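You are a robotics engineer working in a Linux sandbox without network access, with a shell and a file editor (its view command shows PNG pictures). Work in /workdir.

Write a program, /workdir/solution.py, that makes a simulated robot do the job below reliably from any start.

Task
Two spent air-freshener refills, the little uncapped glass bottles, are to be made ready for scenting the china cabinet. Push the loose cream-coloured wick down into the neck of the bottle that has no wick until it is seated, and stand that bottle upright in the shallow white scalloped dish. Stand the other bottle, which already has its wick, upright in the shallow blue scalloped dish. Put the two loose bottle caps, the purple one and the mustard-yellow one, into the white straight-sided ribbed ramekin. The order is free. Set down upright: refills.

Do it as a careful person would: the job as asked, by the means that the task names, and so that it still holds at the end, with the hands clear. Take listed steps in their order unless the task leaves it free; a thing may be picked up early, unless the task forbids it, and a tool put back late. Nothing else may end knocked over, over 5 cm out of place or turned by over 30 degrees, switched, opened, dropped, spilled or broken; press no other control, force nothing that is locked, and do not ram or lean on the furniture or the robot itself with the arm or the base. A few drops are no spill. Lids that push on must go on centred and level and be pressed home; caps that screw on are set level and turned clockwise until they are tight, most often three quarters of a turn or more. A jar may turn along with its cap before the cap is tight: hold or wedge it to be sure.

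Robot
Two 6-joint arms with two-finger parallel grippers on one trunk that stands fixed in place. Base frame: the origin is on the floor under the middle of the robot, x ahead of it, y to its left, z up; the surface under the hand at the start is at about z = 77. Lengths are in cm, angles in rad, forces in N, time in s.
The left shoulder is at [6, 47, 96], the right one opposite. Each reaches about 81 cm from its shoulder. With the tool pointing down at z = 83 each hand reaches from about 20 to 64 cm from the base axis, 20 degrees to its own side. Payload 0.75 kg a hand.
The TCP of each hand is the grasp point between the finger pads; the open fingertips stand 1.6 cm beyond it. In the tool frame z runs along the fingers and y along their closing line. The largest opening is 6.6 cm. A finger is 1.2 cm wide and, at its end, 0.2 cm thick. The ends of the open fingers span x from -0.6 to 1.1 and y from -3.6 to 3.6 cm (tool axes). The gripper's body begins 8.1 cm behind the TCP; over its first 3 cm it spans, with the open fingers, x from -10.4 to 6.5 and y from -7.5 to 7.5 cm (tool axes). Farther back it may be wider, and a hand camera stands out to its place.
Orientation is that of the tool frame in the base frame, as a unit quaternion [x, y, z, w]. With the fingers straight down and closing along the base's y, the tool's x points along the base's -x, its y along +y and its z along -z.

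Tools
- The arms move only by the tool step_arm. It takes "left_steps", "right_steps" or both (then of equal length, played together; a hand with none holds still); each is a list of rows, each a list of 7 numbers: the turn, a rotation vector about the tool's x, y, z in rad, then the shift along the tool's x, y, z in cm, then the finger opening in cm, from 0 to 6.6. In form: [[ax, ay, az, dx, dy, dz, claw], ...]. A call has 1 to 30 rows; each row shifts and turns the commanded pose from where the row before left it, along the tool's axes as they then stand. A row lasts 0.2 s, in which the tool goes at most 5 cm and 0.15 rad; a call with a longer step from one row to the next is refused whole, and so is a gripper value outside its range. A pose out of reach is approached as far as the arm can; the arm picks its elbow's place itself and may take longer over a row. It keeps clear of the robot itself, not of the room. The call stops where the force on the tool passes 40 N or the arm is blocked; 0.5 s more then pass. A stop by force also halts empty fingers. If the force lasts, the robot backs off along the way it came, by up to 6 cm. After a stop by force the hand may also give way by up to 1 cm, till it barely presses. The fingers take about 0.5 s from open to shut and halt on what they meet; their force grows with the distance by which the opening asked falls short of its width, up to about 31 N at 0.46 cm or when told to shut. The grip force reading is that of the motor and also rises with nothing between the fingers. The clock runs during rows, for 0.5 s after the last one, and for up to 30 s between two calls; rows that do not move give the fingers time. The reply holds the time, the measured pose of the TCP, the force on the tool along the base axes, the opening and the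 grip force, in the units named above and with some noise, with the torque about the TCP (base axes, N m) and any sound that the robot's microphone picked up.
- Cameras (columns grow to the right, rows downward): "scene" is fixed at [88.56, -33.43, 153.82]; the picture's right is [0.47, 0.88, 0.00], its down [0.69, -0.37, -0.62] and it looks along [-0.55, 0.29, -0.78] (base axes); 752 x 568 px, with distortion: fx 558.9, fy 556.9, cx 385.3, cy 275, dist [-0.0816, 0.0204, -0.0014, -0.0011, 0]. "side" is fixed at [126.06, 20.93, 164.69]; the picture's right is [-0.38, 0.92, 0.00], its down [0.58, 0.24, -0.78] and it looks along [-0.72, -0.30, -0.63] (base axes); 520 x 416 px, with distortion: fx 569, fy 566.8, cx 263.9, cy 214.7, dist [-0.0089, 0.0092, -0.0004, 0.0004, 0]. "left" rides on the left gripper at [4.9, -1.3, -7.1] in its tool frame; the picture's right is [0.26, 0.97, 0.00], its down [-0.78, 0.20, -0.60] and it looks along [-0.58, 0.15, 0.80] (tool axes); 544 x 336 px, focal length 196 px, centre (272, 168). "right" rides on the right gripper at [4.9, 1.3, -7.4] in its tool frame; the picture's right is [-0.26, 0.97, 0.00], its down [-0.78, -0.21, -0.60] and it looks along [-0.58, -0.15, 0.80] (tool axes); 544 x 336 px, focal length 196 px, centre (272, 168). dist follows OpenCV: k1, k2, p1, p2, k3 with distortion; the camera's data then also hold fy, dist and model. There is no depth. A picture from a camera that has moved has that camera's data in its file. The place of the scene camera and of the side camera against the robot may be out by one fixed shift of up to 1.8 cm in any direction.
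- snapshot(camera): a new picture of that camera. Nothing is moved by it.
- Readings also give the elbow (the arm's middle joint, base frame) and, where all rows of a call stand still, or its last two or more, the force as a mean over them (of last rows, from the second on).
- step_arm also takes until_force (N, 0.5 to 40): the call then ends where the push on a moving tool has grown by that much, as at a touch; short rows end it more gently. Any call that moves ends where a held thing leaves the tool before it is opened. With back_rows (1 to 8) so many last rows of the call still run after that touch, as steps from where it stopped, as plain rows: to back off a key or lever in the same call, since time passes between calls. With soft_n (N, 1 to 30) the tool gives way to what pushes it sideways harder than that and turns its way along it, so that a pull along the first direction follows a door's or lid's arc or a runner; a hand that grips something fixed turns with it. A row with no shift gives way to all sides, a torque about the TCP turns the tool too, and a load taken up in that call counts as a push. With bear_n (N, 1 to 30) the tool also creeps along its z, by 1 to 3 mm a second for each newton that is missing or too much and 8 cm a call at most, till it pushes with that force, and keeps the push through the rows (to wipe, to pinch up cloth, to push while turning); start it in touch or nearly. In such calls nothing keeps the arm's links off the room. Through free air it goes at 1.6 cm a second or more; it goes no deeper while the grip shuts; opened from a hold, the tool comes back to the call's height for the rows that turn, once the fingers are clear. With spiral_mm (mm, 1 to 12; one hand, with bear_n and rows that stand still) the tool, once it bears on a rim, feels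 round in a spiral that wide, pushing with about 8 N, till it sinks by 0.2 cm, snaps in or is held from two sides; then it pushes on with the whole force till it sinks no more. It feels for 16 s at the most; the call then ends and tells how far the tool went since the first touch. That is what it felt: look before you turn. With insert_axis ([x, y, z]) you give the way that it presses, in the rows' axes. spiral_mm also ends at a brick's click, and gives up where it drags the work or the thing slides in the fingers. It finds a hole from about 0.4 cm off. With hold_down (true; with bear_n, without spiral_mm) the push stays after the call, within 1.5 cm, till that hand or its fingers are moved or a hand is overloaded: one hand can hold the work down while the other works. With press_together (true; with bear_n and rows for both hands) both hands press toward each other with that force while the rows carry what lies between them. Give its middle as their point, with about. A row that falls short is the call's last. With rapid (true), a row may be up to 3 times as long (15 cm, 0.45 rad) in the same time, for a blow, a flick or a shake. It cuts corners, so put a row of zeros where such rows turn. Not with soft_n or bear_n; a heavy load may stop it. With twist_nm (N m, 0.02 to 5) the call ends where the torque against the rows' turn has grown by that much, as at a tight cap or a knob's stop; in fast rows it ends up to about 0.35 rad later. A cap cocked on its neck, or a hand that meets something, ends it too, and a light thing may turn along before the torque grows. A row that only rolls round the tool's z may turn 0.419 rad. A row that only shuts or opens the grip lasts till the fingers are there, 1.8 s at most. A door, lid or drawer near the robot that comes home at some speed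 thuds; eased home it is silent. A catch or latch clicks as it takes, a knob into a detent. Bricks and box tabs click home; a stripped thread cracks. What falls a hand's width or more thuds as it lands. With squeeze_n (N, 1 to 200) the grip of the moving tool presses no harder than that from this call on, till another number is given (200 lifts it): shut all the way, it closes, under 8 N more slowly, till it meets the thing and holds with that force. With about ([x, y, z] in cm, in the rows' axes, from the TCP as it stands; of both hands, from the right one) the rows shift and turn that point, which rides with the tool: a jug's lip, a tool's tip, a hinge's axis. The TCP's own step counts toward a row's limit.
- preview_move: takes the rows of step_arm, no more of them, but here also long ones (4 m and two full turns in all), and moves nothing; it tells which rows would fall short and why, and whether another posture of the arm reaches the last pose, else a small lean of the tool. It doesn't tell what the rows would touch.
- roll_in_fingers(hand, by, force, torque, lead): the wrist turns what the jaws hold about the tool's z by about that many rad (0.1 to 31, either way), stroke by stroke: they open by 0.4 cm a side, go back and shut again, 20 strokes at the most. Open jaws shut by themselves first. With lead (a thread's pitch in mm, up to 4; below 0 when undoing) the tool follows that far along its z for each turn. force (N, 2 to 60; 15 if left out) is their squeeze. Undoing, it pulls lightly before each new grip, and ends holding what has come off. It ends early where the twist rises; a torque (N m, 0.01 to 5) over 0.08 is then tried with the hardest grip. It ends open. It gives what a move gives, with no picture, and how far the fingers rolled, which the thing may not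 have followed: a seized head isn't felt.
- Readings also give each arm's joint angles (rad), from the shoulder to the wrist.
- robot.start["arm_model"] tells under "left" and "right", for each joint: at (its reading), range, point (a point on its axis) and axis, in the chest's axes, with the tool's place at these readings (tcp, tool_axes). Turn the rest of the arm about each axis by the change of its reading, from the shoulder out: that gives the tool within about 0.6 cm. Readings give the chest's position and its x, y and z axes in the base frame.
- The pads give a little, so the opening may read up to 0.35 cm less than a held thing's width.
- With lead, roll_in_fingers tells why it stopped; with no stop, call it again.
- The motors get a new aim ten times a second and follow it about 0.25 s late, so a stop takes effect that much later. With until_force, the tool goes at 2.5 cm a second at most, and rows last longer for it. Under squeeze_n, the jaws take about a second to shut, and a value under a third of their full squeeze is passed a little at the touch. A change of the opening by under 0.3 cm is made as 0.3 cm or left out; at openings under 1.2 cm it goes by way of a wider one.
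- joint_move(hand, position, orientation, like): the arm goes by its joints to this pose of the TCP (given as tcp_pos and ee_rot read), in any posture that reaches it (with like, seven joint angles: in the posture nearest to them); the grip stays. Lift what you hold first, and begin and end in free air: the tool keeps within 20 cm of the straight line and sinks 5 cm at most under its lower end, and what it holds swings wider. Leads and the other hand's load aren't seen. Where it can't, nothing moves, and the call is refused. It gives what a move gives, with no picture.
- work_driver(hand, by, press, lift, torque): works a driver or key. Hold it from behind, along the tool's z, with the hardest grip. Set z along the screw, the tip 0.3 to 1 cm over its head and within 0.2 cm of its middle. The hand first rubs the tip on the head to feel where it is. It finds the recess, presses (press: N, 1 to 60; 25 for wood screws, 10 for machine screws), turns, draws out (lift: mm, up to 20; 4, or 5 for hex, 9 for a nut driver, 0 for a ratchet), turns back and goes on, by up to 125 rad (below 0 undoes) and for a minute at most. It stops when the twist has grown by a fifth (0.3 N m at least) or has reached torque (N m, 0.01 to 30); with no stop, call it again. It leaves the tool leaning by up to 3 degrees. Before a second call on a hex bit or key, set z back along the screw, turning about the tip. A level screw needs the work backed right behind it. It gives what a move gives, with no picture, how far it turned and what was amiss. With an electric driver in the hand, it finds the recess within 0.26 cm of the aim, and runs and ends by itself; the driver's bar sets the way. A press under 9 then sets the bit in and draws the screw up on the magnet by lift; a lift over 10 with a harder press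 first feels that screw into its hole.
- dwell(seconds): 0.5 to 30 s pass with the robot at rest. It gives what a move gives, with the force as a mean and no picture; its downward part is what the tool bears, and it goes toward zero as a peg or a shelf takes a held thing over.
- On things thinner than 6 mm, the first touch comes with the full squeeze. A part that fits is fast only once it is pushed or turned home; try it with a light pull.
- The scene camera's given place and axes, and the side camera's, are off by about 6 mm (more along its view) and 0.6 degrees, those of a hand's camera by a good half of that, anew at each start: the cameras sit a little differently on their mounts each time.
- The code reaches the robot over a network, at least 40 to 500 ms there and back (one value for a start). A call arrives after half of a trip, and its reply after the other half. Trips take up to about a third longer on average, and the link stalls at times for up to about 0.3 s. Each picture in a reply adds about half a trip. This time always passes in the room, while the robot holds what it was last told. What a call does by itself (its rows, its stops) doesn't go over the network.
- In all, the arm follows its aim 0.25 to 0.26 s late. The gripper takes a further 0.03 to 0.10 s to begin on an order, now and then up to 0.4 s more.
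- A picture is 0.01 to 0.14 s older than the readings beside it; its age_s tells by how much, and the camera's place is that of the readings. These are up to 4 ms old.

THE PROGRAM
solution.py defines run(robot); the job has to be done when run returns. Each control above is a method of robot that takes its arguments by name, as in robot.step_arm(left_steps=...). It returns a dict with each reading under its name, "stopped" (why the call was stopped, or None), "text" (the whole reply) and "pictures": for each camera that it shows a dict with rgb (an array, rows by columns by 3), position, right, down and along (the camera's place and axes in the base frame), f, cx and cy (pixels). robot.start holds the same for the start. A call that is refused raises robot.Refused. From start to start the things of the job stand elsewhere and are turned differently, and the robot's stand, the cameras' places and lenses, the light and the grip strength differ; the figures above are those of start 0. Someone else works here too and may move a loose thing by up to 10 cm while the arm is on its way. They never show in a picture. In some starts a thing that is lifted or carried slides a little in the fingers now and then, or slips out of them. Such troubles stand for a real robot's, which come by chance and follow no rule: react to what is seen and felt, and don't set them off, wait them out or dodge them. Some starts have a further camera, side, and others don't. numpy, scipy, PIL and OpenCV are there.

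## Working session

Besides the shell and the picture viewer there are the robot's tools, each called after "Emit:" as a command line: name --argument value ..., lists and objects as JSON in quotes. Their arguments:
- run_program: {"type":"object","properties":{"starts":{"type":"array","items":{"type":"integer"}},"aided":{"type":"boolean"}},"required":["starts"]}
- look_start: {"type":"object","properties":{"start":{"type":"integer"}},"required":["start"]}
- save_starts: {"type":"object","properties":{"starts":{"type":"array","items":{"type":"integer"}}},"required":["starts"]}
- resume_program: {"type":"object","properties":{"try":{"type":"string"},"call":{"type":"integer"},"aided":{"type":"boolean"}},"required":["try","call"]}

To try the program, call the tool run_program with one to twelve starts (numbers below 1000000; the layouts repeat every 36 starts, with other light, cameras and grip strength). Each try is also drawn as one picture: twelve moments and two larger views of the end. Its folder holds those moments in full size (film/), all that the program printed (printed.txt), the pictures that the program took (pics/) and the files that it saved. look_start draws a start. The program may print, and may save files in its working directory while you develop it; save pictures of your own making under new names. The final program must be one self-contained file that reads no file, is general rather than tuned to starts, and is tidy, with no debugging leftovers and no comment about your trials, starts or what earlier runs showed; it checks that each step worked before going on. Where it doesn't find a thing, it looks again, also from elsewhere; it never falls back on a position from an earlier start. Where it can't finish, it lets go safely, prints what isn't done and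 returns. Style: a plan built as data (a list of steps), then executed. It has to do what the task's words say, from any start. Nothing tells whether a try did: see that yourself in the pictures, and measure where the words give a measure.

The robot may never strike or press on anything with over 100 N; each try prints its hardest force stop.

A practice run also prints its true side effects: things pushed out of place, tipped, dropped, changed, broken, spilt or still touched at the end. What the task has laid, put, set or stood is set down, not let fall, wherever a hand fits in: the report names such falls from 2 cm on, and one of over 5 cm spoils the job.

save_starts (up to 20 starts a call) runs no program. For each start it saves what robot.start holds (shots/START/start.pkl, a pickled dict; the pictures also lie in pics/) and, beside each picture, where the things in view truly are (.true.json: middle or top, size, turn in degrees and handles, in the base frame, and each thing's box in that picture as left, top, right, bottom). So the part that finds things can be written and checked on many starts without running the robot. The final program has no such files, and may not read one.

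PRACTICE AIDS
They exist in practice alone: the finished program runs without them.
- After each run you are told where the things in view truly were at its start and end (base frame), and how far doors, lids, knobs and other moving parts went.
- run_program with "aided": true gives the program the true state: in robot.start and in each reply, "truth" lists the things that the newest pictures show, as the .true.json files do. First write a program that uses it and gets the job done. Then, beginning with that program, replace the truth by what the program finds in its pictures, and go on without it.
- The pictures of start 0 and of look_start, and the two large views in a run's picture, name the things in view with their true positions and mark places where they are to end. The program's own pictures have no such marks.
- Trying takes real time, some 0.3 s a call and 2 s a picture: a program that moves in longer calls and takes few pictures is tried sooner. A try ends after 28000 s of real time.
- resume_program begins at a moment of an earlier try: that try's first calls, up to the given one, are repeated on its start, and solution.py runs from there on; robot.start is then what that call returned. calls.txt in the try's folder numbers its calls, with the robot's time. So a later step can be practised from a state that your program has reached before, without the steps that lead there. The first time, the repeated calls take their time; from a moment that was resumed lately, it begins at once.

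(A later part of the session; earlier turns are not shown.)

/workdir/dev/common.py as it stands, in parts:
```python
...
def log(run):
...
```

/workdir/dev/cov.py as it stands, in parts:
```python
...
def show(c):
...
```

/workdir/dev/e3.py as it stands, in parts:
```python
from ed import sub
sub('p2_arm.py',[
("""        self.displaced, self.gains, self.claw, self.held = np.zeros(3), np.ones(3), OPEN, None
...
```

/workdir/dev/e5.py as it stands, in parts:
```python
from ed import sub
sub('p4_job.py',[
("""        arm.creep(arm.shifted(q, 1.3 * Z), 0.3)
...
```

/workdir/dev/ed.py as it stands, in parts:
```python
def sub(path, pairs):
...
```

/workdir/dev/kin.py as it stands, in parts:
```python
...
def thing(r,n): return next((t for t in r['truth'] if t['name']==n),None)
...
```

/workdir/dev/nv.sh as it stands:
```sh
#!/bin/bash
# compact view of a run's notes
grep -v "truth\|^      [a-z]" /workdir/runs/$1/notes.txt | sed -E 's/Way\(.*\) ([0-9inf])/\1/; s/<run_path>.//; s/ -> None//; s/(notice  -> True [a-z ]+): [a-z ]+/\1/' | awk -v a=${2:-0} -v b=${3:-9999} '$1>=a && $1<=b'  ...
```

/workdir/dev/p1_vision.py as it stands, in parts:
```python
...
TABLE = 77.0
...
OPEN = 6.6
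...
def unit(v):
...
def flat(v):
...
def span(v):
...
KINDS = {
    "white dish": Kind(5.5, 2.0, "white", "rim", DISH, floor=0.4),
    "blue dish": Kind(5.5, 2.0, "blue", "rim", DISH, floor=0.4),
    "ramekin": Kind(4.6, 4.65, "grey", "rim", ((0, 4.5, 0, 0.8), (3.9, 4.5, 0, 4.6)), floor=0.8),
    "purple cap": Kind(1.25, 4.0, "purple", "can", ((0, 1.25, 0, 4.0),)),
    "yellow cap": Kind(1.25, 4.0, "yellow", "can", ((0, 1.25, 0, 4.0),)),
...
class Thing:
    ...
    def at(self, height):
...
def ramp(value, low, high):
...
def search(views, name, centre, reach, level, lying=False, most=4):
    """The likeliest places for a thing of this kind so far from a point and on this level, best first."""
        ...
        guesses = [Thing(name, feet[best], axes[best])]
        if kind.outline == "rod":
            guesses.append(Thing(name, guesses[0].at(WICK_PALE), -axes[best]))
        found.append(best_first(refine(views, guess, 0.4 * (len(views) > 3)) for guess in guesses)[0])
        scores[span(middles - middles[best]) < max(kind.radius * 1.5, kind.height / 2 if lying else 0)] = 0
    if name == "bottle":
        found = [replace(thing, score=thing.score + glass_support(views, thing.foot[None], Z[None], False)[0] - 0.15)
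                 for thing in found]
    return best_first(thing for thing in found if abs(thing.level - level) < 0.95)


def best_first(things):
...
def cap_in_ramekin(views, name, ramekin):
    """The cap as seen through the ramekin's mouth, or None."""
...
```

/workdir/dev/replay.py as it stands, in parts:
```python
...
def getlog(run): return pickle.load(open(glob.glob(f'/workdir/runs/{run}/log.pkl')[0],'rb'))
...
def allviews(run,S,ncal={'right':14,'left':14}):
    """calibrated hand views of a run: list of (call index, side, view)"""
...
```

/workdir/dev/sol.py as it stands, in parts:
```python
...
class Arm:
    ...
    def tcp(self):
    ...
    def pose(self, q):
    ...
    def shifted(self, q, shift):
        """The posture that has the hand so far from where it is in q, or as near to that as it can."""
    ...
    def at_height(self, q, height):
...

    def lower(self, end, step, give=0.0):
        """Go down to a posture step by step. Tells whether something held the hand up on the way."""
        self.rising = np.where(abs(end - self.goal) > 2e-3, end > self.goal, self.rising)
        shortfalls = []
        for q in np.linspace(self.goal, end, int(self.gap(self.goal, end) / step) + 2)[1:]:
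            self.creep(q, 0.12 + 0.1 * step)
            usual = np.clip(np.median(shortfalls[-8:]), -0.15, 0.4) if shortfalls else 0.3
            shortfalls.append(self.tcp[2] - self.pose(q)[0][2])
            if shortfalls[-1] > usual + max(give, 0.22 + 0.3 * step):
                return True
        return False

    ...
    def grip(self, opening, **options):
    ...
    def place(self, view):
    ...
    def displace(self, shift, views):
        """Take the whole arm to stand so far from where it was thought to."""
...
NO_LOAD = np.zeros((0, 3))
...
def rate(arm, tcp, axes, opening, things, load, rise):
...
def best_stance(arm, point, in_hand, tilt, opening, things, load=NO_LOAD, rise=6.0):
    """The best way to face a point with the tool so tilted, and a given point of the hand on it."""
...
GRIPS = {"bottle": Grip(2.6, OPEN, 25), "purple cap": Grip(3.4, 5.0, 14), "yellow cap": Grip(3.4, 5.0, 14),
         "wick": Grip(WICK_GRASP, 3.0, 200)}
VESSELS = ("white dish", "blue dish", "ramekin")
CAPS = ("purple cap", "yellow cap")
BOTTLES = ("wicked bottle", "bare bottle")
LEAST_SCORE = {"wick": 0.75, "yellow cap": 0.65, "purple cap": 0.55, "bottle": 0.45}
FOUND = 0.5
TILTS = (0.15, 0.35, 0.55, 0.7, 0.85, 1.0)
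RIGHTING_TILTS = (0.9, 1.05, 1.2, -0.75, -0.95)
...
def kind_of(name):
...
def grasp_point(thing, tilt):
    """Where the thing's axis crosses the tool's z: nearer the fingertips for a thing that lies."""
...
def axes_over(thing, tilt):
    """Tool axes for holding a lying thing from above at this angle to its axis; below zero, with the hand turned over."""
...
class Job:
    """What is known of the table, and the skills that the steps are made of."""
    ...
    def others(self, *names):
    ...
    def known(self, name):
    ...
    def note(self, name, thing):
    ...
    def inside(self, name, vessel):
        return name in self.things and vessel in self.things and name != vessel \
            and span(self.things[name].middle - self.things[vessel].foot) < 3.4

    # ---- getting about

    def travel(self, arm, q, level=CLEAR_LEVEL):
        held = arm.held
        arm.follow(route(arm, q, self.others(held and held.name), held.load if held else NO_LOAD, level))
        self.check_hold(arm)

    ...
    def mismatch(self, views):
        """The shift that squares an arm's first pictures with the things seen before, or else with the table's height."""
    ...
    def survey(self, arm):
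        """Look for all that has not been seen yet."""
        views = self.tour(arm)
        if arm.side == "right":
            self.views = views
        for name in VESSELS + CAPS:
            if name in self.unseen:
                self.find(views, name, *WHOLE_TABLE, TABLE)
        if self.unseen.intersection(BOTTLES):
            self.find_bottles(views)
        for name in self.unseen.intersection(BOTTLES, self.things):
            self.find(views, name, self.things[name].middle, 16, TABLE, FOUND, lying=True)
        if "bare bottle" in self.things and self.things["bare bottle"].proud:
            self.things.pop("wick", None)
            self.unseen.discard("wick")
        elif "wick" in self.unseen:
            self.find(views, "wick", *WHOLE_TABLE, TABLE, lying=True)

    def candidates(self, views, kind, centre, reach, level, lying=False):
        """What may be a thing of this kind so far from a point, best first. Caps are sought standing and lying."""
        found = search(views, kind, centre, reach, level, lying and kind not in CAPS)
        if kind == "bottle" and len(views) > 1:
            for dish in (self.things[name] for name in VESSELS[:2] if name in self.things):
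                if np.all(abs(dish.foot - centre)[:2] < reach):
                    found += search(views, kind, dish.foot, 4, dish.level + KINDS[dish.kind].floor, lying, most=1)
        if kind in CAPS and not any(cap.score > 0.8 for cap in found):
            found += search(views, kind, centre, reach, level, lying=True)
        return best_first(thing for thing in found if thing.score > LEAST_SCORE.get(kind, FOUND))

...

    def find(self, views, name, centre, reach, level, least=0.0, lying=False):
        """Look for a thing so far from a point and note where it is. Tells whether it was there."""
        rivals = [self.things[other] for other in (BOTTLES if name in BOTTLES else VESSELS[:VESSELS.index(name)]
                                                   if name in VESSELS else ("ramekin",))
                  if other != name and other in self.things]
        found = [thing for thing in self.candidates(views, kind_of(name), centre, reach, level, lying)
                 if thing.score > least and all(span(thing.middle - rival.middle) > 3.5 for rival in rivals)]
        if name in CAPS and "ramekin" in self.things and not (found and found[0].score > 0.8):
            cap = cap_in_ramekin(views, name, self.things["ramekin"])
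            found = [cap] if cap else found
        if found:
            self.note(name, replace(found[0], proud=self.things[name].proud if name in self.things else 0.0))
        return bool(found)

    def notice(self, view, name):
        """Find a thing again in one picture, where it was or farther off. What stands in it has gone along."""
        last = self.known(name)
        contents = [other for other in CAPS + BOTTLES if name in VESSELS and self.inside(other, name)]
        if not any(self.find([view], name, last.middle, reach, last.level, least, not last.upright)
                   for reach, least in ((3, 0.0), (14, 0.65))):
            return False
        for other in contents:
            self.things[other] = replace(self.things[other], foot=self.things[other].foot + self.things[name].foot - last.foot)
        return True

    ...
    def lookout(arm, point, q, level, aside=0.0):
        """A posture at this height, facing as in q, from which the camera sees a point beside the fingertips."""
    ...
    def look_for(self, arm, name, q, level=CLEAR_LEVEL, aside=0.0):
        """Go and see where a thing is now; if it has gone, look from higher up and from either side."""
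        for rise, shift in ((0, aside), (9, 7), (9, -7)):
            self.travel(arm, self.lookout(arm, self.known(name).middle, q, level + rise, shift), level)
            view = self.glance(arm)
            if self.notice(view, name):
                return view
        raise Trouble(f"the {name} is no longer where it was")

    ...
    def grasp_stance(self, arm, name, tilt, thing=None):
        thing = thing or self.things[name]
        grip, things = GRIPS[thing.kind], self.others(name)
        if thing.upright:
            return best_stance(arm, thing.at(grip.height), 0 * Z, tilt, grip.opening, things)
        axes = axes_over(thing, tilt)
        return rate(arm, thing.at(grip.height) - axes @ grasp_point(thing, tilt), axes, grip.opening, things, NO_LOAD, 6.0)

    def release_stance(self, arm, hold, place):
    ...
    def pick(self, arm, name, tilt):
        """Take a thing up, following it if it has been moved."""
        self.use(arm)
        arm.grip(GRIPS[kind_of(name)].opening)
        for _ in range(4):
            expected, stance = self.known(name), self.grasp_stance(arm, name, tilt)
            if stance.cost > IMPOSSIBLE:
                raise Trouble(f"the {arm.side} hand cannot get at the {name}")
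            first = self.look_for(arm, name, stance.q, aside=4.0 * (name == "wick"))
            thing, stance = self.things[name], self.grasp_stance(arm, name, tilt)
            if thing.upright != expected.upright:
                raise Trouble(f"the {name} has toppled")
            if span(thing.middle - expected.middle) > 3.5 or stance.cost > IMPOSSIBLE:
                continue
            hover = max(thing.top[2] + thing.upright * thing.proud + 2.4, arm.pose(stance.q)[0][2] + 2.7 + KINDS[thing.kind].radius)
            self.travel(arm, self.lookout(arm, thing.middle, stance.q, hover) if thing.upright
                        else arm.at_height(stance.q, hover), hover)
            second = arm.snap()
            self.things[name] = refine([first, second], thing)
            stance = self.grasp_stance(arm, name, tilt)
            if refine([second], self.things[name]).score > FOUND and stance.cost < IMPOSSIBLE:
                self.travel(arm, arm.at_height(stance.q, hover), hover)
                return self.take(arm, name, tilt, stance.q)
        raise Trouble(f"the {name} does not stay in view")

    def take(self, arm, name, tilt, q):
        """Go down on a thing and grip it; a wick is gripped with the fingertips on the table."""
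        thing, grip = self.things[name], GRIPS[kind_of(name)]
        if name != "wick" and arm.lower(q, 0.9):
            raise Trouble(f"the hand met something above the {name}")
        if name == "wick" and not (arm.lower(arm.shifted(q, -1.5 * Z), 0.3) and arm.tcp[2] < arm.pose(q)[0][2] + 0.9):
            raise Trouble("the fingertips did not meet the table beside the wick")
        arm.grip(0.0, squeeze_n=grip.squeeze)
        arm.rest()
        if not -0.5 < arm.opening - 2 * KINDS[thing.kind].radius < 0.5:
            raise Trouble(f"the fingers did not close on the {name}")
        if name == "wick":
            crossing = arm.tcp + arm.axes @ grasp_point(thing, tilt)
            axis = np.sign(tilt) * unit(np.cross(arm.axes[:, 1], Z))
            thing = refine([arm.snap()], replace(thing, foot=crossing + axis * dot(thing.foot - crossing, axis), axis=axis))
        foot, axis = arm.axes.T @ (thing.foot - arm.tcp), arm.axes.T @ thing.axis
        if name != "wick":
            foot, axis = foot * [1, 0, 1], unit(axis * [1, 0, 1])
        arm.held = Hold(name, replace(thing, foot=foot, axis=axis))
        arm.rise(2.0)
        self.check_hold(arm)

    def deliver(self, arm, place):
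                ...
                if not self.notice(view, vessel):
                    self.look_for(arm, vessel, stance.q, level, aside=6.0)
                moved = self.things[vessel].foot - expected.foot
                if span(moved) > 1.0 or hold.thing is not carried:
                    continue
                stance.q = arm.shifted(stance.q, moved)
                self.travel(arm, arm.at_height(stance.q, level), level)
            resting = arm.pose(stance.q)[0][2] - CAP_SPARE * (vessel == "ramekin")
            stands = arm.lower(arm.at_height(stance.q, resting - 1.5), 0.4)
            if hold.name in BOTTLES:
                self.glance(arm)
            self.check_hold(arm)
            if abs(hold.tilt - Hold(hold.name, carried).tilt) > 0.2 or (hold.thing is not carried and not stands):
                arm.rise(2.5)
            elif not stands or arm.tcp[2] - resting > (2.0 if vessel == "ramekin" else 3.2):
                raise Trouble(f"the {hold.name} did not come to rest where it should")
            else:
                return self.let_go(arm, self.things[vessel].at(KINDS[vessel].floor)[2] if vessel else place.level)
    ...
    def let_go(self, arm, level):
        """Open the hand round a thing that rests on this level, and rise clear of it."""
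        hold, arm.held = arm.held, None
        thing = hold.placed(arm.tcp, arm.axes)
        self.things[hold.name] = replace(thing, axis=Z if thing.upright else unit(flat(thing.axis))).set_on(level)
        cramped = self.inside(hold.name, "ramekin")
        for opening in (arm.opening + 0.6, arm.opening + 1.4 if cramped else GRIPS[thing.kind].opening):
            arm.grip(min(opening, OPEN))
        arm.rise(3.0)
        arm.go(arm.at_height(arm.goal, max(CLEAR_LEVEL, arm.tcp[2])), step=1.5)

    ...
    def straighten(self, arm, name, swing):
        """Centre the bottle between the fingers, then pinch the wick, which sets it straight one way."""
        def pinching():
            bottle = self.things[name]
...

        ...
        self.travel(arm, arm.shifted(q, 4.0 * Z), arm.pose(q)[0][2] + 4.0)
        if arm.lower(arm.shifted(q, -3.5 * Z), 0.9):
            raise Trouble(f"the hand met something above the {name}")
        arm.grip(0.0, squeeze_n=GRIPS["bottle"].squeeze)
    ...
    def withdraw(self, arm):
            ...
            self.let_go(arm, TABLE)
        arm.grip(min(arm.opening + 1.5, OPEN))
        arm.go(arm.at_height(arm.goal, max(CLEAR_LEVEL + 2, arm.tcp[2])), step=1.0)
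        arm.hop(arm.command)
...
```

View /workdir/view/c.png

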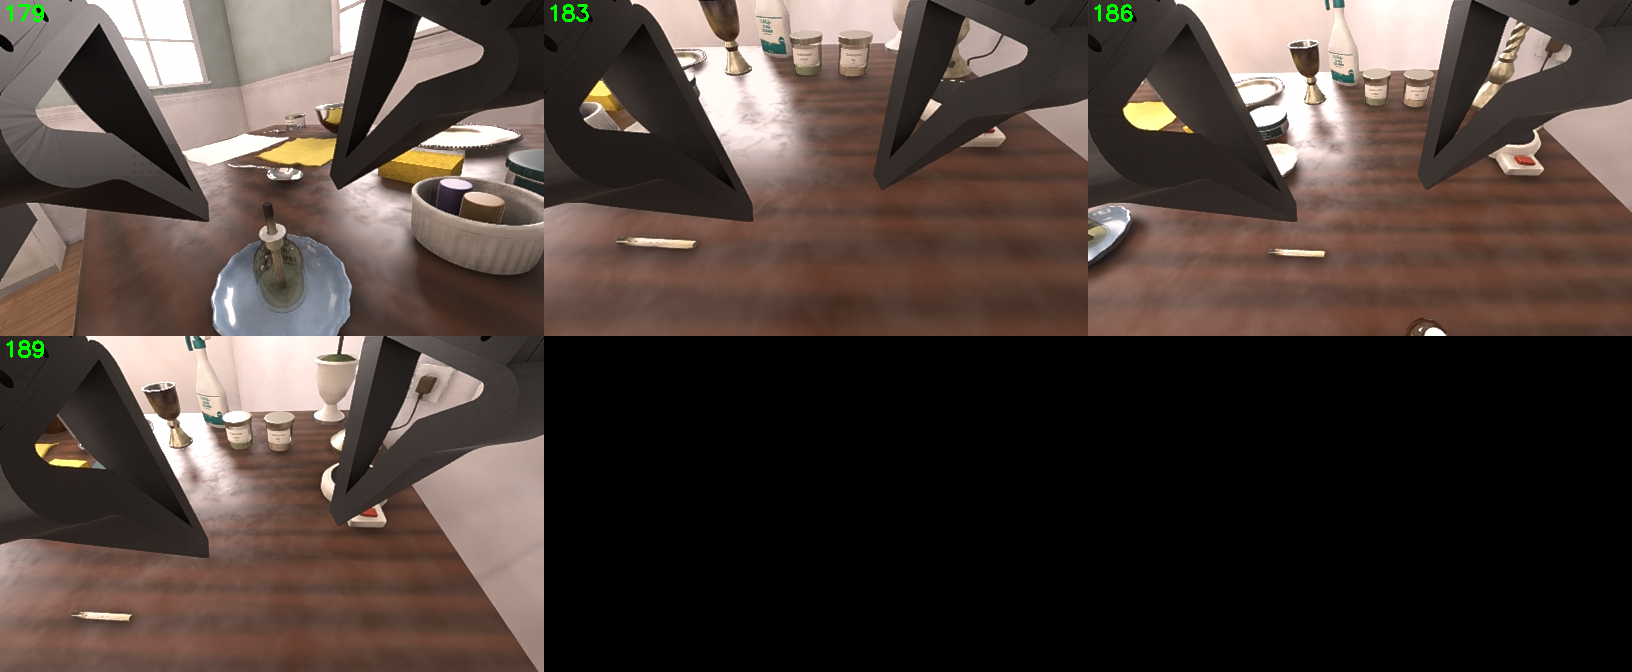

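```bash
cd /workdir/dev; grep "truth" /workdir/runs/018_start23/notes.txt | head -20; ./nv.sh 018_start23 0 100 230 | grep -v " grip "; grep -A8 "survey" /workdir/runs/018_start23/notes.txt | head -20
```

```text
114       truth lavender refill cap [30.9, -20.2, 80.8] 0
115       truth lavender refill cap [59.3, 8.5, 85.0] 0
118       truth lavender refill cap [58.7, 8.9, 84.8] 1
119       truth lavender refill cap [58.6, 8.6, 84.9] 0
120       truth lavender refill cap [58.6, 8.6, 84.4] 0
121       truth lavender refill cap [58.6, 8.6, 84.1] 0
122       truth lavender refill cap [58.6, 8.7, 83.6] 0
123       truth lavender refill cap [58.6, 8.6, 83.1] 1
124       truth lavender refill cap [58.7, 8.5, 82.8] 0
125       truth lavender refill cap [58.7, 8.5, 82.5] 0
131       truth lavender refill cap [58.5, 8.7, 84.0] 1
133       truth lavender refill cap [30.9, -20.5, 83.3] 2
137       truth lavender refill cap [30.9, -20.6, 82.6] 2
138       truth lavender refill cap [30.9, -20.6, 82.3] 2
139       truth lavender refill cap [30.9, -20.6, 81.9] 2
140       truth lavender refill cap [30.9, -20.6, 81.5] 2
141       truth lavender refill cap [30.9, -20.7, 81.1] 2
142       truth lavender refill cap [30.9, -20.7, 80.8] 2
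143       truth lavender refill cap [30.9, -20.7, 80.4] 2
144       truth lavender refill cap [30.9, -20.7, 79.8] 2
49 calibrate  [ 0.    0.36 -0.26 -3.22 -3.41  0.44] [-0.16  0.41 -0.34]
49 displace [0. 0. 0.]  
49 survey right unseen set()
49 best_way purple cap ramekin -> 5.19 left 1.0
49 best_way purple cap purple cap[28.  2. 77.] sc 0.92 -> 0.32 right 0.15
49 best_way purple cap ramekin purple cap[28.  2. 77.] sc 0.92 -> 4.05 left 0.85
98 calibrate  [-0.    0.06  0.15  2.4   0.43  1.01] [-0.1   0.13  0.55]
98 displace [ 1.43 -1.65 -0.13]  
49 survey right -> None unseen set()
      white dish: white dish[ 58.69 -15.44  76.9 ] sc 0.95
      blue dish: blue dish[38.36 -4.17 77.13] sc 0.99
      ramekin: ramekin[58.99  7.4  76.9 ] sc 0.86
      purple cap: purple cap[ 32.58 -20.97  77.19] sc 0.92
      yellow cap: yellow cap[ 56.16 -39.81  77.  ] sc 0.93
      bare bottle: bottle[ 58.67 -29.39  76.95] sc 1.14
      wicked bottle: bottle[ 47.84 -14.74  77.05] sc 1.02 proud
      wick: wick[ 40.61 -24.7   77.61][0.02 1.   0.  ] sc 1.00
--
204 survey right -> None unseen set()
      white dish: white dish[ 58.79 -15.39  76.75] sc 0.92
      blue dish: blue dish[38.34 -4.15 77.04] sc 0.99
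      ramekin: ramekin[59.02  7.52 76.8 ] sc 0.82
      purple cap: purple cap[ 32.75 -21.45  77.17] sc 0.92
      yellow cap: yellow cap[ 56.23 -39.82  76.89] sc 0.93
      bare bottle: bottle[ 58.67 -29.42  76.97] sc 1.13
      wicked bottle: bottle[ 47.83 -14.72  77.  ] sc 1.02 proud
      wick: wick[ 40.63 -24.68  77.59][0.01 1.   0.  ] sc 1.00
--
```

```bash
cd /workdir/runs; grep -h "^[0-9]* displace" 01[2-8]*/notes.txt | awk '$1<60' | cut -c1-60; cd ../dev; for f in p1_vision p2_arm p3_plan p4_job; do cp $f.py $f.bak3; done; grep -A9 "survey" /workdir/runs/018_start24/notes.txt | grep "survey\|ramekin\|cap" | cut -c1-140
```

```text
48 displace [ 0.    0.   -0.31]  -> None 
49 displace [ 0.    0.   -0.02]  -> None 
49 displace [ 0.    0.   -0.27]  -> None 
49 displace [ 0.    0.   -0.31]  -> None 
49 displace [0. 0. 0.]  -> None 
49 displace [0.   0.   0.19]  -> None 
49 displace [ 0.    0.   -0.41]  -> None 
49 displace [0.   0.   0.63]  -> None 
49 displace [0.   0.   0.32]  -> None 
49 survey right -> None unseen set()
      ramekin: ramekin[63.51 11.65 76.86] sc 0.72
      purple cap: purple cap[ 43.38 -11.57  77.25] sc 0.96
      yellow cap: yellow cap[ 50.62 -25.43  77.13] sc 0.91
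49 best_way purple cap ramekin -> Way(cost=np.float64(4.360296407840039), arm=<<run_path>.Arm object at 0x7fcaf8e7fd90>, tilt=0.7, place='ra
506 survey right -> None unseen {'yellow cap', 'purple cap'}
      ramekin: ramekin[74.92 -4.51 76.09] sc 0.59
      purple cap: purple cap[66.12  9.72 77.66] sc 0.85
      yellow cap: yellow cap[63.22 11.93 77.66] sc 0.74
556 survey left -> None unseen {'yellow cap', 'purple cap'}
      ramekin: ramekin[74.92 -4.51 76.09] sc 0.59
      purple cap: purple cap[66.12  9.72 77.66] sc 0.85
      yellow cap: yellow cap[63.22 11.93 77.66] sc 0.74
556 best_way purple cap ramekin -> Way(cost=inf, arm=None, tilt=None, place=None) inf None None
556 best_way purple cap purple cap[34. -4. 77.] sc 0.85 -> Way(cost=np.float64(1.4060184523917763), arm=<<run_path>.Arm object at 0x7fcaf8e7
609 survey right -> None unseen {'purple cap'}
      ramekin: ramekin[74.94 -4.5  76.1 ] sc 0.61
      purple cap: purple cap[66.12  9.72 77.66] sc 0.85
      yellow cap: yellow cap[73.39  5.09 78.47][0.95 0.32 0.  ] sc 0.66
659 survey left -> None unseen {'purple cap'}
      ramekin: ramekin[74.94 -4.5  76.1 ] sc 0.61
      purple cap: purple cap[66.12  9.72 77.66] sc 0.85
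      yellow cap: yellow cap[73.39  5.09 78.47][0.95 0.32 0.  ] sc 0.66
659 best_way yellow cap yellow cap[ 43.4  -18.54  77.  ] sc 0.66 -> Way(cost=inf, arm=None, tilt=None, place=None) inf None None
659 best_way yellow cap yellow cap[48.2  22.28 77.  ] sc 0.66 -> Way(cost=inf, arm=None, tilt=None, place=None) inf None None
713 survey right -> None unseen {'purple cap'}
      ramekin: ramekin[74.92 -4.51 76.14] sc 0.60
      purple cap: purple cap[66.12  9.72 77.66] sc 0.85
      yellow cap: yellow cap[69.92  5.56 78.4 ][ 1.   -0.02  0.  ] sc 0.67
763 survey left -> None unseen {'purple cap'}
      ramekin: ramekin[74.92 -4.51 76.14] sc 0.60
      purple cap: purple cap[66.12  9.72 77.66] sc 0.85
      yellow cap: yellow cap[69.92  5.56 78.4 ][ 1.   -0.02  0.  ] sc 0.67
763 best_way purple cap ramekin -> Way(cost=inf, arm=None, tilt=None, place=None) inf None None
763 best_way purple cap purple cap[34. -4. 77.] sc 0.85 -> Way(cost=np.float64(1.2455919158109297), arm=<<run_path>.Arm object at 0x7fcaf8e7
817 survey right -> None unseen {'purple cap'}
      ramekin: ramekin[74.9  -4.5  76.07] sc 0.59
      purple cap: purple cap[66.12  9.72 77.66] sc 0.85
      yellow cap: yellow cap[71.63  5.6  78.26][ 1.   -0.02  0.  ] sc 0.70
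867 survey left -> None unseen {'purple cap'}
      ramekin: ramekin[74.9  -4.5  76.07] sc 0.59
      purple cap: purple cap[66.12  9.72 77.66] sc 0.85
      yellow cap: yellow cap[71.63  5.6  78.26][ 1.   -0.02  0.  ] sc 0.70
867 best_way purple cap ramekin -> Way(cost=inf, arm=None, tilt=None, place=None) inf None None
867 best_way purple cap purple cap[34. -4. 77.] sc 0.85 -> Way(cost=np.float64(1.2455919158109297), arm=<<run_path>.Arm object at 0x7fcaf8e7
921 survey right -> None unseen set()
      ramekin: ramekin[63.01 11.61 76.97] sc 0.57
      purple cap: purple cap[65.05 10.21 77.75] sc 0.80
      yellow cap: yellow cap[62.35 12.7  77.48] sc 0.50
```

```bash
cd /workdir/dev; cat > e1.py <<'EOF'
from ed import sub
sub('p1_vision.py',[
("""    return best_first(thing for thing in found if abs(thing.level - level) < 0.95)
""","""    return best_first(replace(thing, score=thing.score - 0.6 * ramp(abs(thing.level - level), 0.5, 1.5)) for thing in found)
"""),
])
sub('p2_arm.py',[
('''    def lower(self, end, step, give=0.0):
        """Go down to a posture step by step. Tells whether something held the hand up on the way."""
''','''    def lower(self, end, step, give=0.0, expected=np.inf):
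        """Go down to a posture step by step. Tells whether something held the hand up on the way.

        Sticking joints hold it up a little too, so above the height where a touch is expected it takes more to count.
        """
'''),
("""            if shortfalls[-1] > usual + max(give, 0.22 + 0.3 * step):
""","""            if shortfalls[-1] > usual + max(give, 0.22 + 0.3 * step, 0.9 * (self.tcp[2] > expected + 0.9)):
"""),
])
sub('p4_job.py',[
("""LEAST_SCORE = {"wick": 0.75, "yellow cap": 0.65, "purple cap": 0.55, "bottle": 0.45}
FOUND = 0.5
""","""LEAST_SCORE = {"wick": 0.75, "yellow cap": 0.65, "purple cap": 0.55, "bottle": 0.45}
FOUND, PLAIN = 0.5, 0.75
"""),
("""            and span(self.things[name].middle - self.things[vessel].foot) < 3.4
""","""            and span(self.things[name].middle - self.things[vessel].foot) < 3.4

    def gape(self, name):
        \"\"\"How far the hand opens round a thing. In a vessel it opens little, lest the fingers wedge in it.\"\"\"
        if any(self.inside(name, vessel) for vessel in VESSELS):
            return 2 * KINDS[kind_of(name)].radius + 1.25
        return GRIPS[kind_of(name)].opening
"""),
("""            self.find(views, name, self.things[name].middle, 16, TABLE, FOUND, lying=True)
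""","""            self.find(views, name, self.things[name].middle, 16, TABLE, lying=True)
"""),
("""        if kind in CAPS and not any(cap.score > 0.8 for cap in found):
            found += search(views, kind, centre, reach, level, lying=True)
""","""        if kind in CAPS and not any(cap.score > PLAIN for cap in found):
            found += [cap for cap in search(views, kind, centre, reach, level, lying=True) if cap.score > PLAIN]
"""),
("""    def find(self, views, name, centre, reach, level, least=0.0, lying=False):
        \"\"\"Look for a thing so far from a point and note where it is. Tells whether it was there.\"\"\"
        rivals""","""    def find(self, views, name, centre, reach, level, lying=False):
        \"\"\"Look for a thing so far from a point and note where it is. Tells whether it was there.

        The farther a find is from where the thing was last, the more clearly it has to show.
        \"\"\"
        def merit(thing):
            return thing.score - (0.15 * ramp(span(thing.middle - last.middle), 4, 9) if last else 0)

        last = self.things.get(name)
        rivals"""),
("""        found = [thing for thing in self.candidates(views, kind_of(name), centre, reach, level, lying)
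                 if thing.score > least and all(span(thing.middle - rival.middle) > 3.5 for rival in rivals)]
        if name in CAPS and "ramekin" in self.things and not (found and found[0].score > 0.8):
            cap = cap_in_ramekin(views, name, self.things["ramekin"])
            found = [cap] if cap else found
        if found:
            self.note(name, replace(found[0], proud=self.things[name].proud if name in self.things else 0.0))
        return bool(found)
""","""        found = max((thing for thing in self.candidates(views, kind_of(name), centre, reach, level, lying)
                     if merit(thing) > FOUND - 0.05 and all(span(thing.middle - rival.middle) > 3.5 for rival in rivals)),
                    key=merit, default=None)
        if name in CAPS and "ramekin" in self.things and not (found and merit(found) > PLAIN):
            found = cap_in_ramekin(views, name, self.things["ramekin"]) or found
        if found:
            self.note(name, replace(found, proud=last.proud if last else 0.0))
        return bool(found)
"""),
("""        if not any(self.find([view], name, last.middle, reach, last.level, least, not last.upright)
                   for reach, least in ((3, 0.0), (14, 0.65))):
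""","""        if not any(self.find([view], name, last.middle, reach, last.level, not last.upright) for reach in (3, 14)):
"""),
("""        \"\"\"Go and see where a thing is now; if it has gone, look from higher up and from either side.\"\"\"
        for rise, shift in ((0, aside), (9, 7), (9, -7)):
            self.travel(arm, self.lookout(arm, self.known(name).middle, q, level + rise, shift), level)
""","""        \"\"\"Go and see where a thing is now; if it has gone, look from higher up, farther back and either side.\"\"\"
        middle = self.known(name).middle
        for rise, back, shift in ((0, 0, aside), (9, 6, 7), (9, 6, -7)):
            point = middle - back * unit(flat(middle - arm.shoulder))
            self.travel(arm, self.lookout(arm, point, q, level + rise, shift), level)
"""),
("""        grip, things = GRIPS[thing.kind], self.others(name)
        if thing.upright:
            return best_stance(arm, thing.at(grip.height), 0 * Z, tilt, grip.opening, things)
        axes = axes_over(thing, tilt)
        return rate(arm, thing.at(grip.height) - axes @ grasp_point(thing, tilt), axes, grip.opening, things, NO_LOAD, 6.0)
""","""        point, opening, things = thing.at(GRIPS[thing.kind].height), self.gape(name), self.others(name)
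        if thing.upright:
            return best_stance(arm, point, 0 * Z, tilt, opening, things)
        axes = axes_over(thing, tilt)
        return rate(arm, point - axes @ grasp_point(thing, tilt), axes, opening, things, NO_LOAD, 6.0)
"""),
("""        arm.grip(GRIPS[kind_of(name)].opening)
        for _ in range(4):
""","""        arm.grip(self.gape(name))
        for _ in range(4):
"""),
("""        if name != "wick" and arm.lower(q, 0.9):
""","""        if name != "wick" and arm.lower(q, 0.9, give=0.9):
"""),
("""not (arm.lower(arm.shifted(q, -1.5 * Z), 0.3) and arm.tcp[2] < arm.pose(q)[0][2] + 0.9):
""","""not (arm.lower(arm.shifted(q, -1.5 * Z), 0.3, expected=height) and arm.tcp[2] < height + 0.9):
"""),
("""        thing, grip = self.things[name], GRIPS[kind_of(name)]
""","""        thing, grip, height = self.things[name], GRIPS[kind_of(name)], arm.pose(q)[0][2]
"""),
("""            stands = arm.lower(arm.at_height(stance.q, resting - 1.5), 0.4)
""","""            stands = arm.lower(arm.at_height(stance.q, resting - 1.5), 0.4, expected=resting)
"""),
("""        cramped = self.inside(hold.name, "ramekin")
        for opening in (arm.opening + 0.6, arm.opening + 1.4 if cramped else GRIPS[thing.kind].opening):
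            arm.grip(min(opening, OPEN))
""","""        for opening in (arm.opening + 0.6, self.gape(hold.name)):
            arm.grip(min(opening, OPEN))
"""),
("""        if arm.lower(arm.shifted(q, -3.5 * Z), 0.9):
""","""        if arm.lower(arm.shifted(q, -3.5 * Z), 0.9, give=0.9):
"""),
("""        arm.grip(min(arm.opening + 1.5, OPEN))
""","""        if not arm.claw:
            arm.grip(min(arm.opening + 1.25, OPEN))
"""),
])
EOF
python e1.py; cat p1_vision.py p2_arm.py p3_plan.py p4_job.py > sol.py; cat t23.py | head -40; ls /tmp/tour_* | wc -l
```

```text
from sol import *
import pickle,sys
from replay import getlog
np.set_printoptions(suppress=True,precision=2,linewidth=200)
def tours(run):
    V=pickle.load(open(f'/tmp/views_{run}.pkl','rb')); out=[]
    ends=[int(l.split()[0]) for l in open(f'/workdir/runs/{run}/notes.txt') if ' survey ' in l]
    for e in ends:
        vs=[(i,h,v) for i,h,v in V if i<e][-14:]
        for _,_,v in vs: v.grains={}
        out.append((vs[0][0],vs[0][1],[v for _,_,v in vs]))
    return out
def truth_at(log,st,i,j):
    T={t['name']:t for t in st.get('truth',[])}
    for n,kw,r in log[:j]:
        if not isinstance(r,str):
            for t in r.get('truth') or []: T[t['name']]=t
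    return T
if __name__=='__main__':
  for run in sys.argv[1:]:
    st,log=getlog(run)
    for i,h,vs in tours(run):
        T=truth_at(log,st,i,i+45); B=[np.array(T[n]['centre']) for n in('vanilla refill bottle','lavender refill bottle')]
        found=search(vs,'bottle',WORK_LOW,WORK_HIGH,TABLE,most=6)
        for n in ('white scent dish','blue scent dish'):
            c=np.array(T[n]['centre']); found+=search(vs,'bottle',c[:2]-4,c[:2]+4,TABLE+.4,most=1)
        print(run,i,h)
        for b in found:
            g=[climb(lambda x,s:glass_support(vs,b.foot+x,np.tile(Z,(len(x),1)),w,s),np.zeros(3),np.ones(3)*.4)[0] for w in(False,True)]
            g0=[glass_support(vs,b.foot[None],Z[None],w,0.1)[0] for w in (False,True)]
            d=[span(b.foot-c) for c in B]
            print('   ',b.foot,'sc %.2f'%b.score,'glass %.2f %.2f'%tuple(g),'direct %.2f %.2f'%tuple(g0),'shadow %.2f'%wick_shadow(vs,b),('van','lav')[np.argmin(d)] if min(d)<1.5 else 'FALSE')
29
```

```bash
cd /workdir/dev; cat t19.py; grep -h "truth.*cap.* [0-9][0-9]*$" /workdir/runs/*/notes.txt | awk '$NF>40' | head; grep -l "truth.*cap.* [4-9][0-9]$" /workdir/runs/*/notes.txt; (python t31.py 0 > /tmp/r0.txt 2>&1 &) ; python t31.py 1 > /tmp/r1.txt 2>&1; sleep 20; cat /tmp/r0.txt /tmp/r1.txt
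```

```text
"""collect held-bottle pictures with their nominal and true poses"""
from held import *
import pickle
D=[]
for run in sys.argv[1:]:
    A,V,R=allviews(run,S); log=R.log; VI={i:(h,v) for i,h,v in V}
    for l in open(f'/workdir/runs/{run}/notes.txt'):
        m=re.match(r'(\d+) take  -> None ([a-z ]+) op \S+ foot \[(.*?)\]',l)
        if not m or 'bottle' not in m.group(2): continue
        i=int(m.group(1))-1; name=m.group(2); h='left' if 'left_steps' in log[i][1] else 'right'; a=A[h]
        a.reading=log[i-1][2]; axis=unit=S.unit((a.axes.T@S.Z)*[1,0,1]); foot=np.array([float(x) for x in m.group(3).split()])
        while i<len(log):
            n,kw,r=log[i]
            if n=='step_arm' and h+'_steps' in kw and kw[h+'_steps'][-1][6]>0: break
            if n=='snapshot':
                T={t['name']:t for t in log[i-1][2]['truth']}; t=T.get(TN[name]); w=T.get(TN[name].split()[0]+' wick')
                wicked=bool(t and w and np.linalg.norm(np.subtract(t['centre'],w['centre']))<2)
                D.append(dict(run=run,call=i,view=VI[i][1],foot=foot,axis=axis,wicked=wicked,truth=t,wick=w))
            i+=1
    if run in ('013_start33','013_start5','012_start9') or run.startswith('014'):
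        pickle.dump([(i,h,v) for i,h,v in V],open(f'/tmp/views_{run}.pkl','wb'))
pickle.dump(D,open('/tmp/heldviews.pkl','wb')); print(len(D))
506       truth vanilla refill cap [36.0, 1.5, 78.3] 90
144       truth vanilla refill cap [45.4, -1.1, 88.4] 45
/workdir/runs/009_start1/notes.txt
/workdir/runs/011_start9/notes.txt
010_start2  [ 0.84 -0.83  0.08] whdi 0.89/0.1 bldi 0.97/0.4 ra 0.78/0.5 puca 0.87/0.1 yeca 0.82/0.6 babo 1.24/0.5 wibo 1.10/0.1 wi 1.00/0.1 89 18s
010_start33  [ 0.4  -0.25  0.05] whdi 0.82/0.0 bldi 1.00/0.2 ra 0.80/0.3 puca 0.91/0.1 yeca 0.89/0.2 wibo 1.13/0.0 babo 1.09/0.1 wi 0.99/0.1 90 21s
010_start9  [ 1.15 -1.22  0.06] whdi 0.70/0.7 bldi 0.99/0.8 ra 0.75/0.5 puca 0.84/0.7 yeca 0.93/0.6 babo 1.22/0.3 wibo 1.04/0.1 wi 0.99/0.2 89 17s
011_start14  [-1.02  0.35  0.05] whdi 0.87/0.1 bldi 1.00/0.2 ra 0.79/0.1 puca 0.91/0.1 yeca 0.87/0.2 babo 1.16/0.1 wibo 1.14/0.1 wi 1.00/0.3 90 20s
011_start20  [-0.26  0.74  0.03] whdi 0.91/0.3 bldi 0.96/0.4 ra 0.77/0.4 puca 0.92/0.3 yeca 0.89/0.2 babo 1.15/0.3 wibo 1.00/0.1 wi 0.99/0.4 91 22s
011_start9  [ 1.29 -1.11  0.02] whdi 0.69/0.6 bldi 0.98/0.7 ra 0.72/0.5 puca 0.83/0.7 yeca 0.93/0.6 babo 1.18/0.3 wibo 1.03/0.1 wi 0.99/0.1 89 17s
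012_start10  [-0.42  0.39  0.08] whdi 0.95/0.2 bldi 1.00/0.2 ra 0.87/0.3 puca 0.91/0.1 yeca 0.84/0.1 babo 1.24/0.2 wibo 1.11/0.1 wi 0.99/0.3 90 18s
012_start12  [ 0.53 -1.09  0.07] whdi 0.81/0.3 bldi 1.00/0.5 ra 0.93/0.5 puca 0.90/0.4 yeca 0.90/0.4 babo 1.20/0.3 wibo 1.00/0.2 wi 1.00/0.4 89 17s
012_start9  [ 1.14 -1.28  0.01] whdi 0.72/0.5 bldi 0.97/0.6 ra 0.73/0.5 puca 0.83/0.7 yeca 0.93/0.5 babo 1.19/0.3 wibo 0.98/0.1 wi 0.99/0.2 89 16s
013_start11  [-0.71 -0.14  0.08] whdi 0.72/0.3 bldi 1.00/0.2 ra 0.65/0.1 puca 0.87/0.2 yeca 0.91/0.1 babo 1.16/0.2 wibo 0.97/0.1 wi 0.99/0.1 90 16s
013_start5  [0.13 0.76 0.1 ] whdi 0.85/0.5 bldi 0.98/0.5 ra 0.92/0.4 puca 0.87/0.3 yeca 0.91/0.4 babo 1.19/0.4 wibo 1.10/0.1 wi 0.99/0.2 91 20s
014_start13  [ 0.59 -0.63  0.04] whdi 0.98/0.1 bldi 0.95/0.3 ra 0.81/0.3 puca 0.89/0.2 yeca 0.93/0.2 babo 1.25/0.2 wibo 1.02/0.1 wi 1.00/0.3 89 18s
014_start16  [-0.25  0.17  0.07] whdi 0.95/0.1 bldi 1.00/0.3 ra 0.92/0.0 puca 0.91/0.2 yeca 0.79/0.3 babo 1.11/0.1 wibo 1.05/0.1 wi 0.99/0.3 90 16s
014_start18  [ 0.12 -0.09  0.07] whdi 0.95/0.1 bldi 1.00/0.2 ra 0.87/0.2 puca 0.90/0.1 yeca 0.87/0.2 babo 1.21/0.1 wibo 1.16/0.0 wi 1.00/0.2 90 18s
```

```bash
sleep 5; cat /tmp/r0.txt /tmp/r1.txt | cut -c1-200; cd /workdir/runs; grep -n -B3 -A10 "^506 " 009_start1/notes.txt | cut -c1-160 | head -60
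```

```text
010_start14  [-0.95  0.35  0.05] whdi 0.87/0.1 bldi 1.00/0.4 ra 0.79/0.2 puca 0.91/0.2 yeca 0.86/0.3 wibo 1.12/0.1 babo 1.11/0.0 wi 1.00/0.2 90 21s
010_start20  [-0.2   0.75 -0.02] whdi 0.92/0.3 bldi 0.94/0.4 ra 0.78/0.4 puca 0.91/0.3 yeca 0.89/0.2 babo 1.17/0.3 wibo 1.02/0.1 wi 0.99/0.3 91 25s
010_start5  [0.19 0.75 0.03] whdi 0.82/0.5 bldi 0.97/0.5 ra 0.93/0.4 puca 0.89/0.2 yeca 0.90/0.4 babo 1.20/0.4 wibo 1.09/0.1 wi 0.99/0.3 91 21s
011_start1  [0.   1.32 0.09] whdi 0.83/0.6 bldi 0.96/0.7 ra 0.86/0.7 puca 0.86/0.5 yeca 0.91/0.1 babo 1.18/0.4 wibo 1.13/0.2 wi 0.99/0.4 91 21s
011_start2  [ 0.79 -0.81  0.05] whdi 0.90/0.2 bldi 0.97/0.3 ra 0.79/0.4 puca 0.86/0.2 yeca 0.83/0.6 babo 1.23/0.6 wibo 1.08/0.0 wi 0.99/0.2 89 17s
011_start5  [0.2  0.77 0.03] whdi 0.82/0.5 bldi 0.97/0.5 ra 0.92/0.4 puca 0.88/0.2 yeca 0.90/0.4 babo 1.16/0.4 wibo 1.09/0.2 wi 0.99/0.2 91 20s
012_start1  [-0.09  1.29  0.  ] whdi 0.82/0.4 bldi 0.96/0.6 ra 0.89/0.7 puca 0.85/0.5 yeca 0.92/0.2 babo 1.18/0.4 wibo 1.11/0.2 wi 1.00/0.4 92 19s
012_start11  [-0.73 -0.17  0.03] whdi 0.72/0.1 bldi 0.99/0.1 ra 0.65/0.2 puca 0.88/0.1 yeca 0.90/0.1 babo 1.17/0.1 wibo 0.98/0.1 wi 0.99/0.2 90 17s
012_start33  [ 0.4  -0.24  0.08] whdi 0.83/0.1 bldi 1.00/0.2 ra 0.76/0.2 puca 0.84/0.1 yeca 0.89/0.1 wibo 1.09/0.0 babo 1.08/0.1 wi 0.99/0.2 90 18s
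013_start1  [-0.05  1.27  0.01] whdi 0.81/0.5 bldi 0.95/0.7 ra 0.89/0.7 puca 0.84/0.5 yeca 0.92/0.2 babo 1.17/0.4 wibo 1.09/0.1 wi 1.00/0.4 92 18s
013_start33  [ 0.4  -0.26  0.13] whdi 0.83/0.1 bldi 1.00/0.2 ra 0.78/0.3 puca 0.84/0.1 yeca 0.90/0.1 wibo 1.10/0.1 babo 1.09/0.1 wi 0.99/0.2 90 19s
013_start9  [ 1.16 -1.21  0.01] whdi 0.73/0.5 bldi 0.97/0.7 ra 0.71/0.5 puca 0.85/0.6 yeca 0.93/0.5 babo 1.18/0.3 wibo 1.04/0.0 wi 0.99/0.2 89 16s
014_start15  [ 0.64 -0.45 -0.01] whdi 0.84/0.3 bldi 1.00/0.3 ra 0.83/0.2 puca 0.94/0.2 yeca 0.84/0.1 babo 1.24/0.2 wibo 1.02/0.1 wi 1.00/0.2 89 16s
014_start17  [-0.17 -0.47 -0.01] whdi 0.78/0.2 bldi 0.98/0.2 ra 0.93/0.2 puca 0.90/0.2 yeca 0.93/0.2 babo 1.19/0.1 wibo 1.02/0.1 wi 1.00/0.2 89 19s
014_start8  [-0.91  0.62 -0.01] whdi 0.77/0.4 bldi 0.90/0.4 ra 0.89/0.2 puca 0.91/0.4 yeca 0.93/0.2 babo 1.06/0.0 wibo 1.00/0.2 wi 0.99/0.4 91 17s
010_start2  [ 0.84 -0.83  0.08] whdi 0.89/0.1 bldi 0.97/0.4 ra 0.78/0.5 puca 0.87/0.1 yeca 0.82/0.6 babo 1.24/0.5 wibo 1.10/0.1 wi 1.00/0.1 89 18s
010_start33  [ 0.4  -0.25  0.05] whdi 0.82/0.0 bldi 1.00/0.2 ra 0.80/0.3 puca 0.91/0.1 yeca 0.89/0.2 wibo 1.13/0.0 babo 1.09/0.1 wi 0.99/0.1 90 21s
010_start9  [ 1.15 -1.22  0.06] whdi 0.70/0.7 bldi 0.99/0.8 ra 0.75/0.5 puca 0.84/0.7 yeca 0.93/0.6 babo 1.22/0.3 wibo 1.04/0.1 wi 0.99/0.2 89 17s
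011_start14  [-1.02  0.35  0.05] whdi 0.87/0.1 bldi 1.00/0.2 ra 0.79/0.1 puca 0.91/0.1 yeca 0.87/0.2 babo 1.16/0.1 wibo 1.14/0.1 wi 1.00/0.3 90 20s
011_start20  [-0.26  0.74  0.03] whdi 0.91/0.3 bldi 0.96/0.4 ra 0.77/0.4 puca 0.92/0.3 yeca 0.89/0.2 babo 1.15/0.3 wibo 1.00/0.1 wi 0.99/0.4 91 22s
011_start9  [ 1.29 -1.11  0.02] whdi 0.69/0.6 bldi 0.98/0.7 ra 0.72/0.5 puca 0.83/0.7 yeca 0.93/0.6 babo 1.18/0.3 wibo 1.03/0.1 wi 0.99/0.1 89 17s
012_start10  [-0.42  0.39  0.08] whdi 0.95/0.2 bldi 1.00/0.2 ra 0.87/0.3 puca 0.91/0.1 yeca 0.84/0.1 babo 1.24/0.2 wibo 1.11/0.1 wi 0.99/0.3 90 18s
012_start12  [ 0.53 -1.09  0.07] whdi 0.81/0.3 bldi 1.00/0.5 ra 0.93/0.5 puca 0.90/0.4 yeca 0.90/0.4 babo 1.20/0.3 wibo 1.00/0.2 wi 1.00/0.4 89 17s
012_start9  [ 1.14 -1.28  0.01] whdi 0.72/0.5 bldi 0.97/0.6 ra 0.73/0.5 puca 0.83/0.7 yeca 0.93/0.5 babo 1.19/0.3 wibo 0.98/0.1 wi 0.99/0.2 89 16s
013_start11  [-0.71 -0.14  0.08] whdi 0.72/0.3 bldi 1.00/0.2 ra 0.65/0.1 puca 0.87/0.2 yeca 0.91/0.1 babo 1.16/0.2 wibo 0.97/0.1 wi 0.99/0.1 90 16s
013_start5  [0.13 0.76 0.1 ] whdi 0.85/0.5 bldi 0.98/0.5 ra 0.92/0.4 puca 0.87/0.3 yeca 0.91/0.4 babo 1.19/0.4 wibo 1.10/0.1 wi 0.99/0.2 91 20s
014_start13  [ 0.59 -0.63  0.04] whdi 0.98/0.1 bldi 0.95/0.3 ra 0.81/0.3 puca 0.89/0.2 yeca 0.93/0.2 babo 1.25/0.2 wibo 1.02/0.1 wi 1.00/0.3 89 18s
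014_start16  [-0.25  0.17  0.07] whdi 0.95/0.1 bldi 1.00/0.3 ra 0.92/0.0 puca 0.91/0.2 yeca 0.79/0.3 babo 1.11/0.1 wibo 1.05/0.1 wi 0.99/0.3 90 16s
014_start18  [ 0.12 -0.09  0.07] whdi 0.95/0.1 bldi 1.00/0.2 ra 0.87/0.2 puca 0.90/0.1 yeca 0.87/0.2 babo 1.21/0.1 wibo 1.16/0.0 wi 1.00/0.2 90 18s
178-505       truth vanilla refill cap [37.7, -1.0, 80.4] 3
179-505 lower  -> True left [ 0.04 -0.11  0.25] Fz 3.3 
180-505 set_down TROUBLE the yellow cap did not come to stand where it should
181:506       truth vanilla refill cap [36.0, 1.5, 78.3] 90
182-544 survey  -> None 
183-      white dish: white dish[ 63.14 -18.52  76.88] sc 0.69
184-      blue dish: blue dish[24.99  1.67 76.85] sc 0.99
185-      ramekin: ramekin[52.38  8.03 76.96] sc 0.75
186-      purple cap: purple cap[ 26.13 -14.86  76.98] sc 0.92
187-      yellow cap: yellow cap[36.68  1.06 78.25][-0.59  0.81  0.  ] sc 0.87
188-      wicked bottle: bottle[ 40.75 -12.76  76.92] sc 0.85 proud
189-      bare bottle: bottle[ 55.36 -31.6   76.93] sc 0.89
190-      wick: wick[ 34.   -23.03  77.45][-0.02  1.    0.  ] sc 0.99
191-544 best_way yellow cap ramekin -> inf None None 
```

```bash
cd /workdir/dev; cat > t32.py <<'EOF'
"""cache all the tours of a run, with truth"""
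from replay import *
import sol as S, os
for run in sys.argv[1:]:
    A,V,R=allviews(run,S); st,log=getlog(run)
    ends=[int(l.split()[0]) for l in open(f'/workdir/runs/{run}/notes.txt') if ' survey ' in l]
    disp={}
    out=[]
    for e in ends:
        vs=[(i,h,v) for i,h,v in V if i<e][-14:]; h=vs[0][1]; vs=[v for _,_,v in vs]
        if h not in disp:
            job=S.Job(R); disp[h]=job.mismatch(vs); A[h].displace(disp[h],[])
        for v in vs: A[h].place(v); v.grains={}
        T={t['name']:t for t in st.get('truth',[])}
        for n,kw,r in log[:e]:
            if not isinstance(r,str):
                for t in r.get('truth') or []: T[t['name']]=t
        pickle.dump((vs,T),open(f'/tmp/tr_{run}_{e}_{h}.pkl','wb')); print(run,e,h,disp[h],flush=True)
EOF
(python t32.py 018_start24 018_start19 018_start22 018_start26 > /tmp/a.txt 2>&1 &); python t32.py 018_start23 018_start27 018_start28 018_start21; sleep 10; cat /tmp/a.txt; df -h /tmp | tail -1
```

```text
018_start23 49 right [0. 0. 0.]
018_start23 204 right [0. 0. 0.]
018_start23 271 right [0. 0. 0.]
018_start23 759 right [0. 0. 0.]
018_start27 49 right [0.   0.   0.63]
018_start27 529 right [0.   0.   0.63]
018_start28 49 right [0.   0.   0.32]
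018_start28 388 right [0.   0.   0.32]
018_start21 49 right [ 0.    0.   -0.27]
018_start21 254 right [ 0.    0.   -0.27]
018_start21 303 left [ 0.    0.   -0.21]
018_start21 368 right [ 0.    0.   -0.27]
018_start21 416 left [ 0.    0.   -0.21]
018_start21 487 right [ 0.    0.   -0.27]
018_start21 535 left [ 0.    0.   -0.21]
018_start21 590 right [ 0.    0.   -0.27]
018_start21 638 left [ 0.    0.   -0.21]
018_start24 49 right [0.   0.   0.19]
018_start24 506 right [0.   0.   0.19]
018_start24 556 left [ 0.  0. -0.]
018_start24 609 right [0.   0.   0.19]
018_start24 659 left [ 0.  0. -0.]
018_start24 713 right [0.   0.   0.19]
018_start24 763 left [ 0.  0. -0.]
018_start24 817 right [0.   0.   0.19]
018_start24 867 left [ 0.  0. -0.]
018_start24 921 right [0.   0.   0.19]
018_start19 49 right [ 0.    0.   -0.02]
018_start19 444 right [ 0.    0.   -0.02]
018_start22 49 right [ 0.    0.   -0.31]
018_start22 244 right [ 0.    0.   -0.31]
018_start22 494 right [ 0.    0.   -0.31]
018_start26 49 right [ 0.    0.   -0.41]
018_start26 367 right [ 0.    0.   -0.41]
/dev/vda        252G   13G   69G  16% /
```

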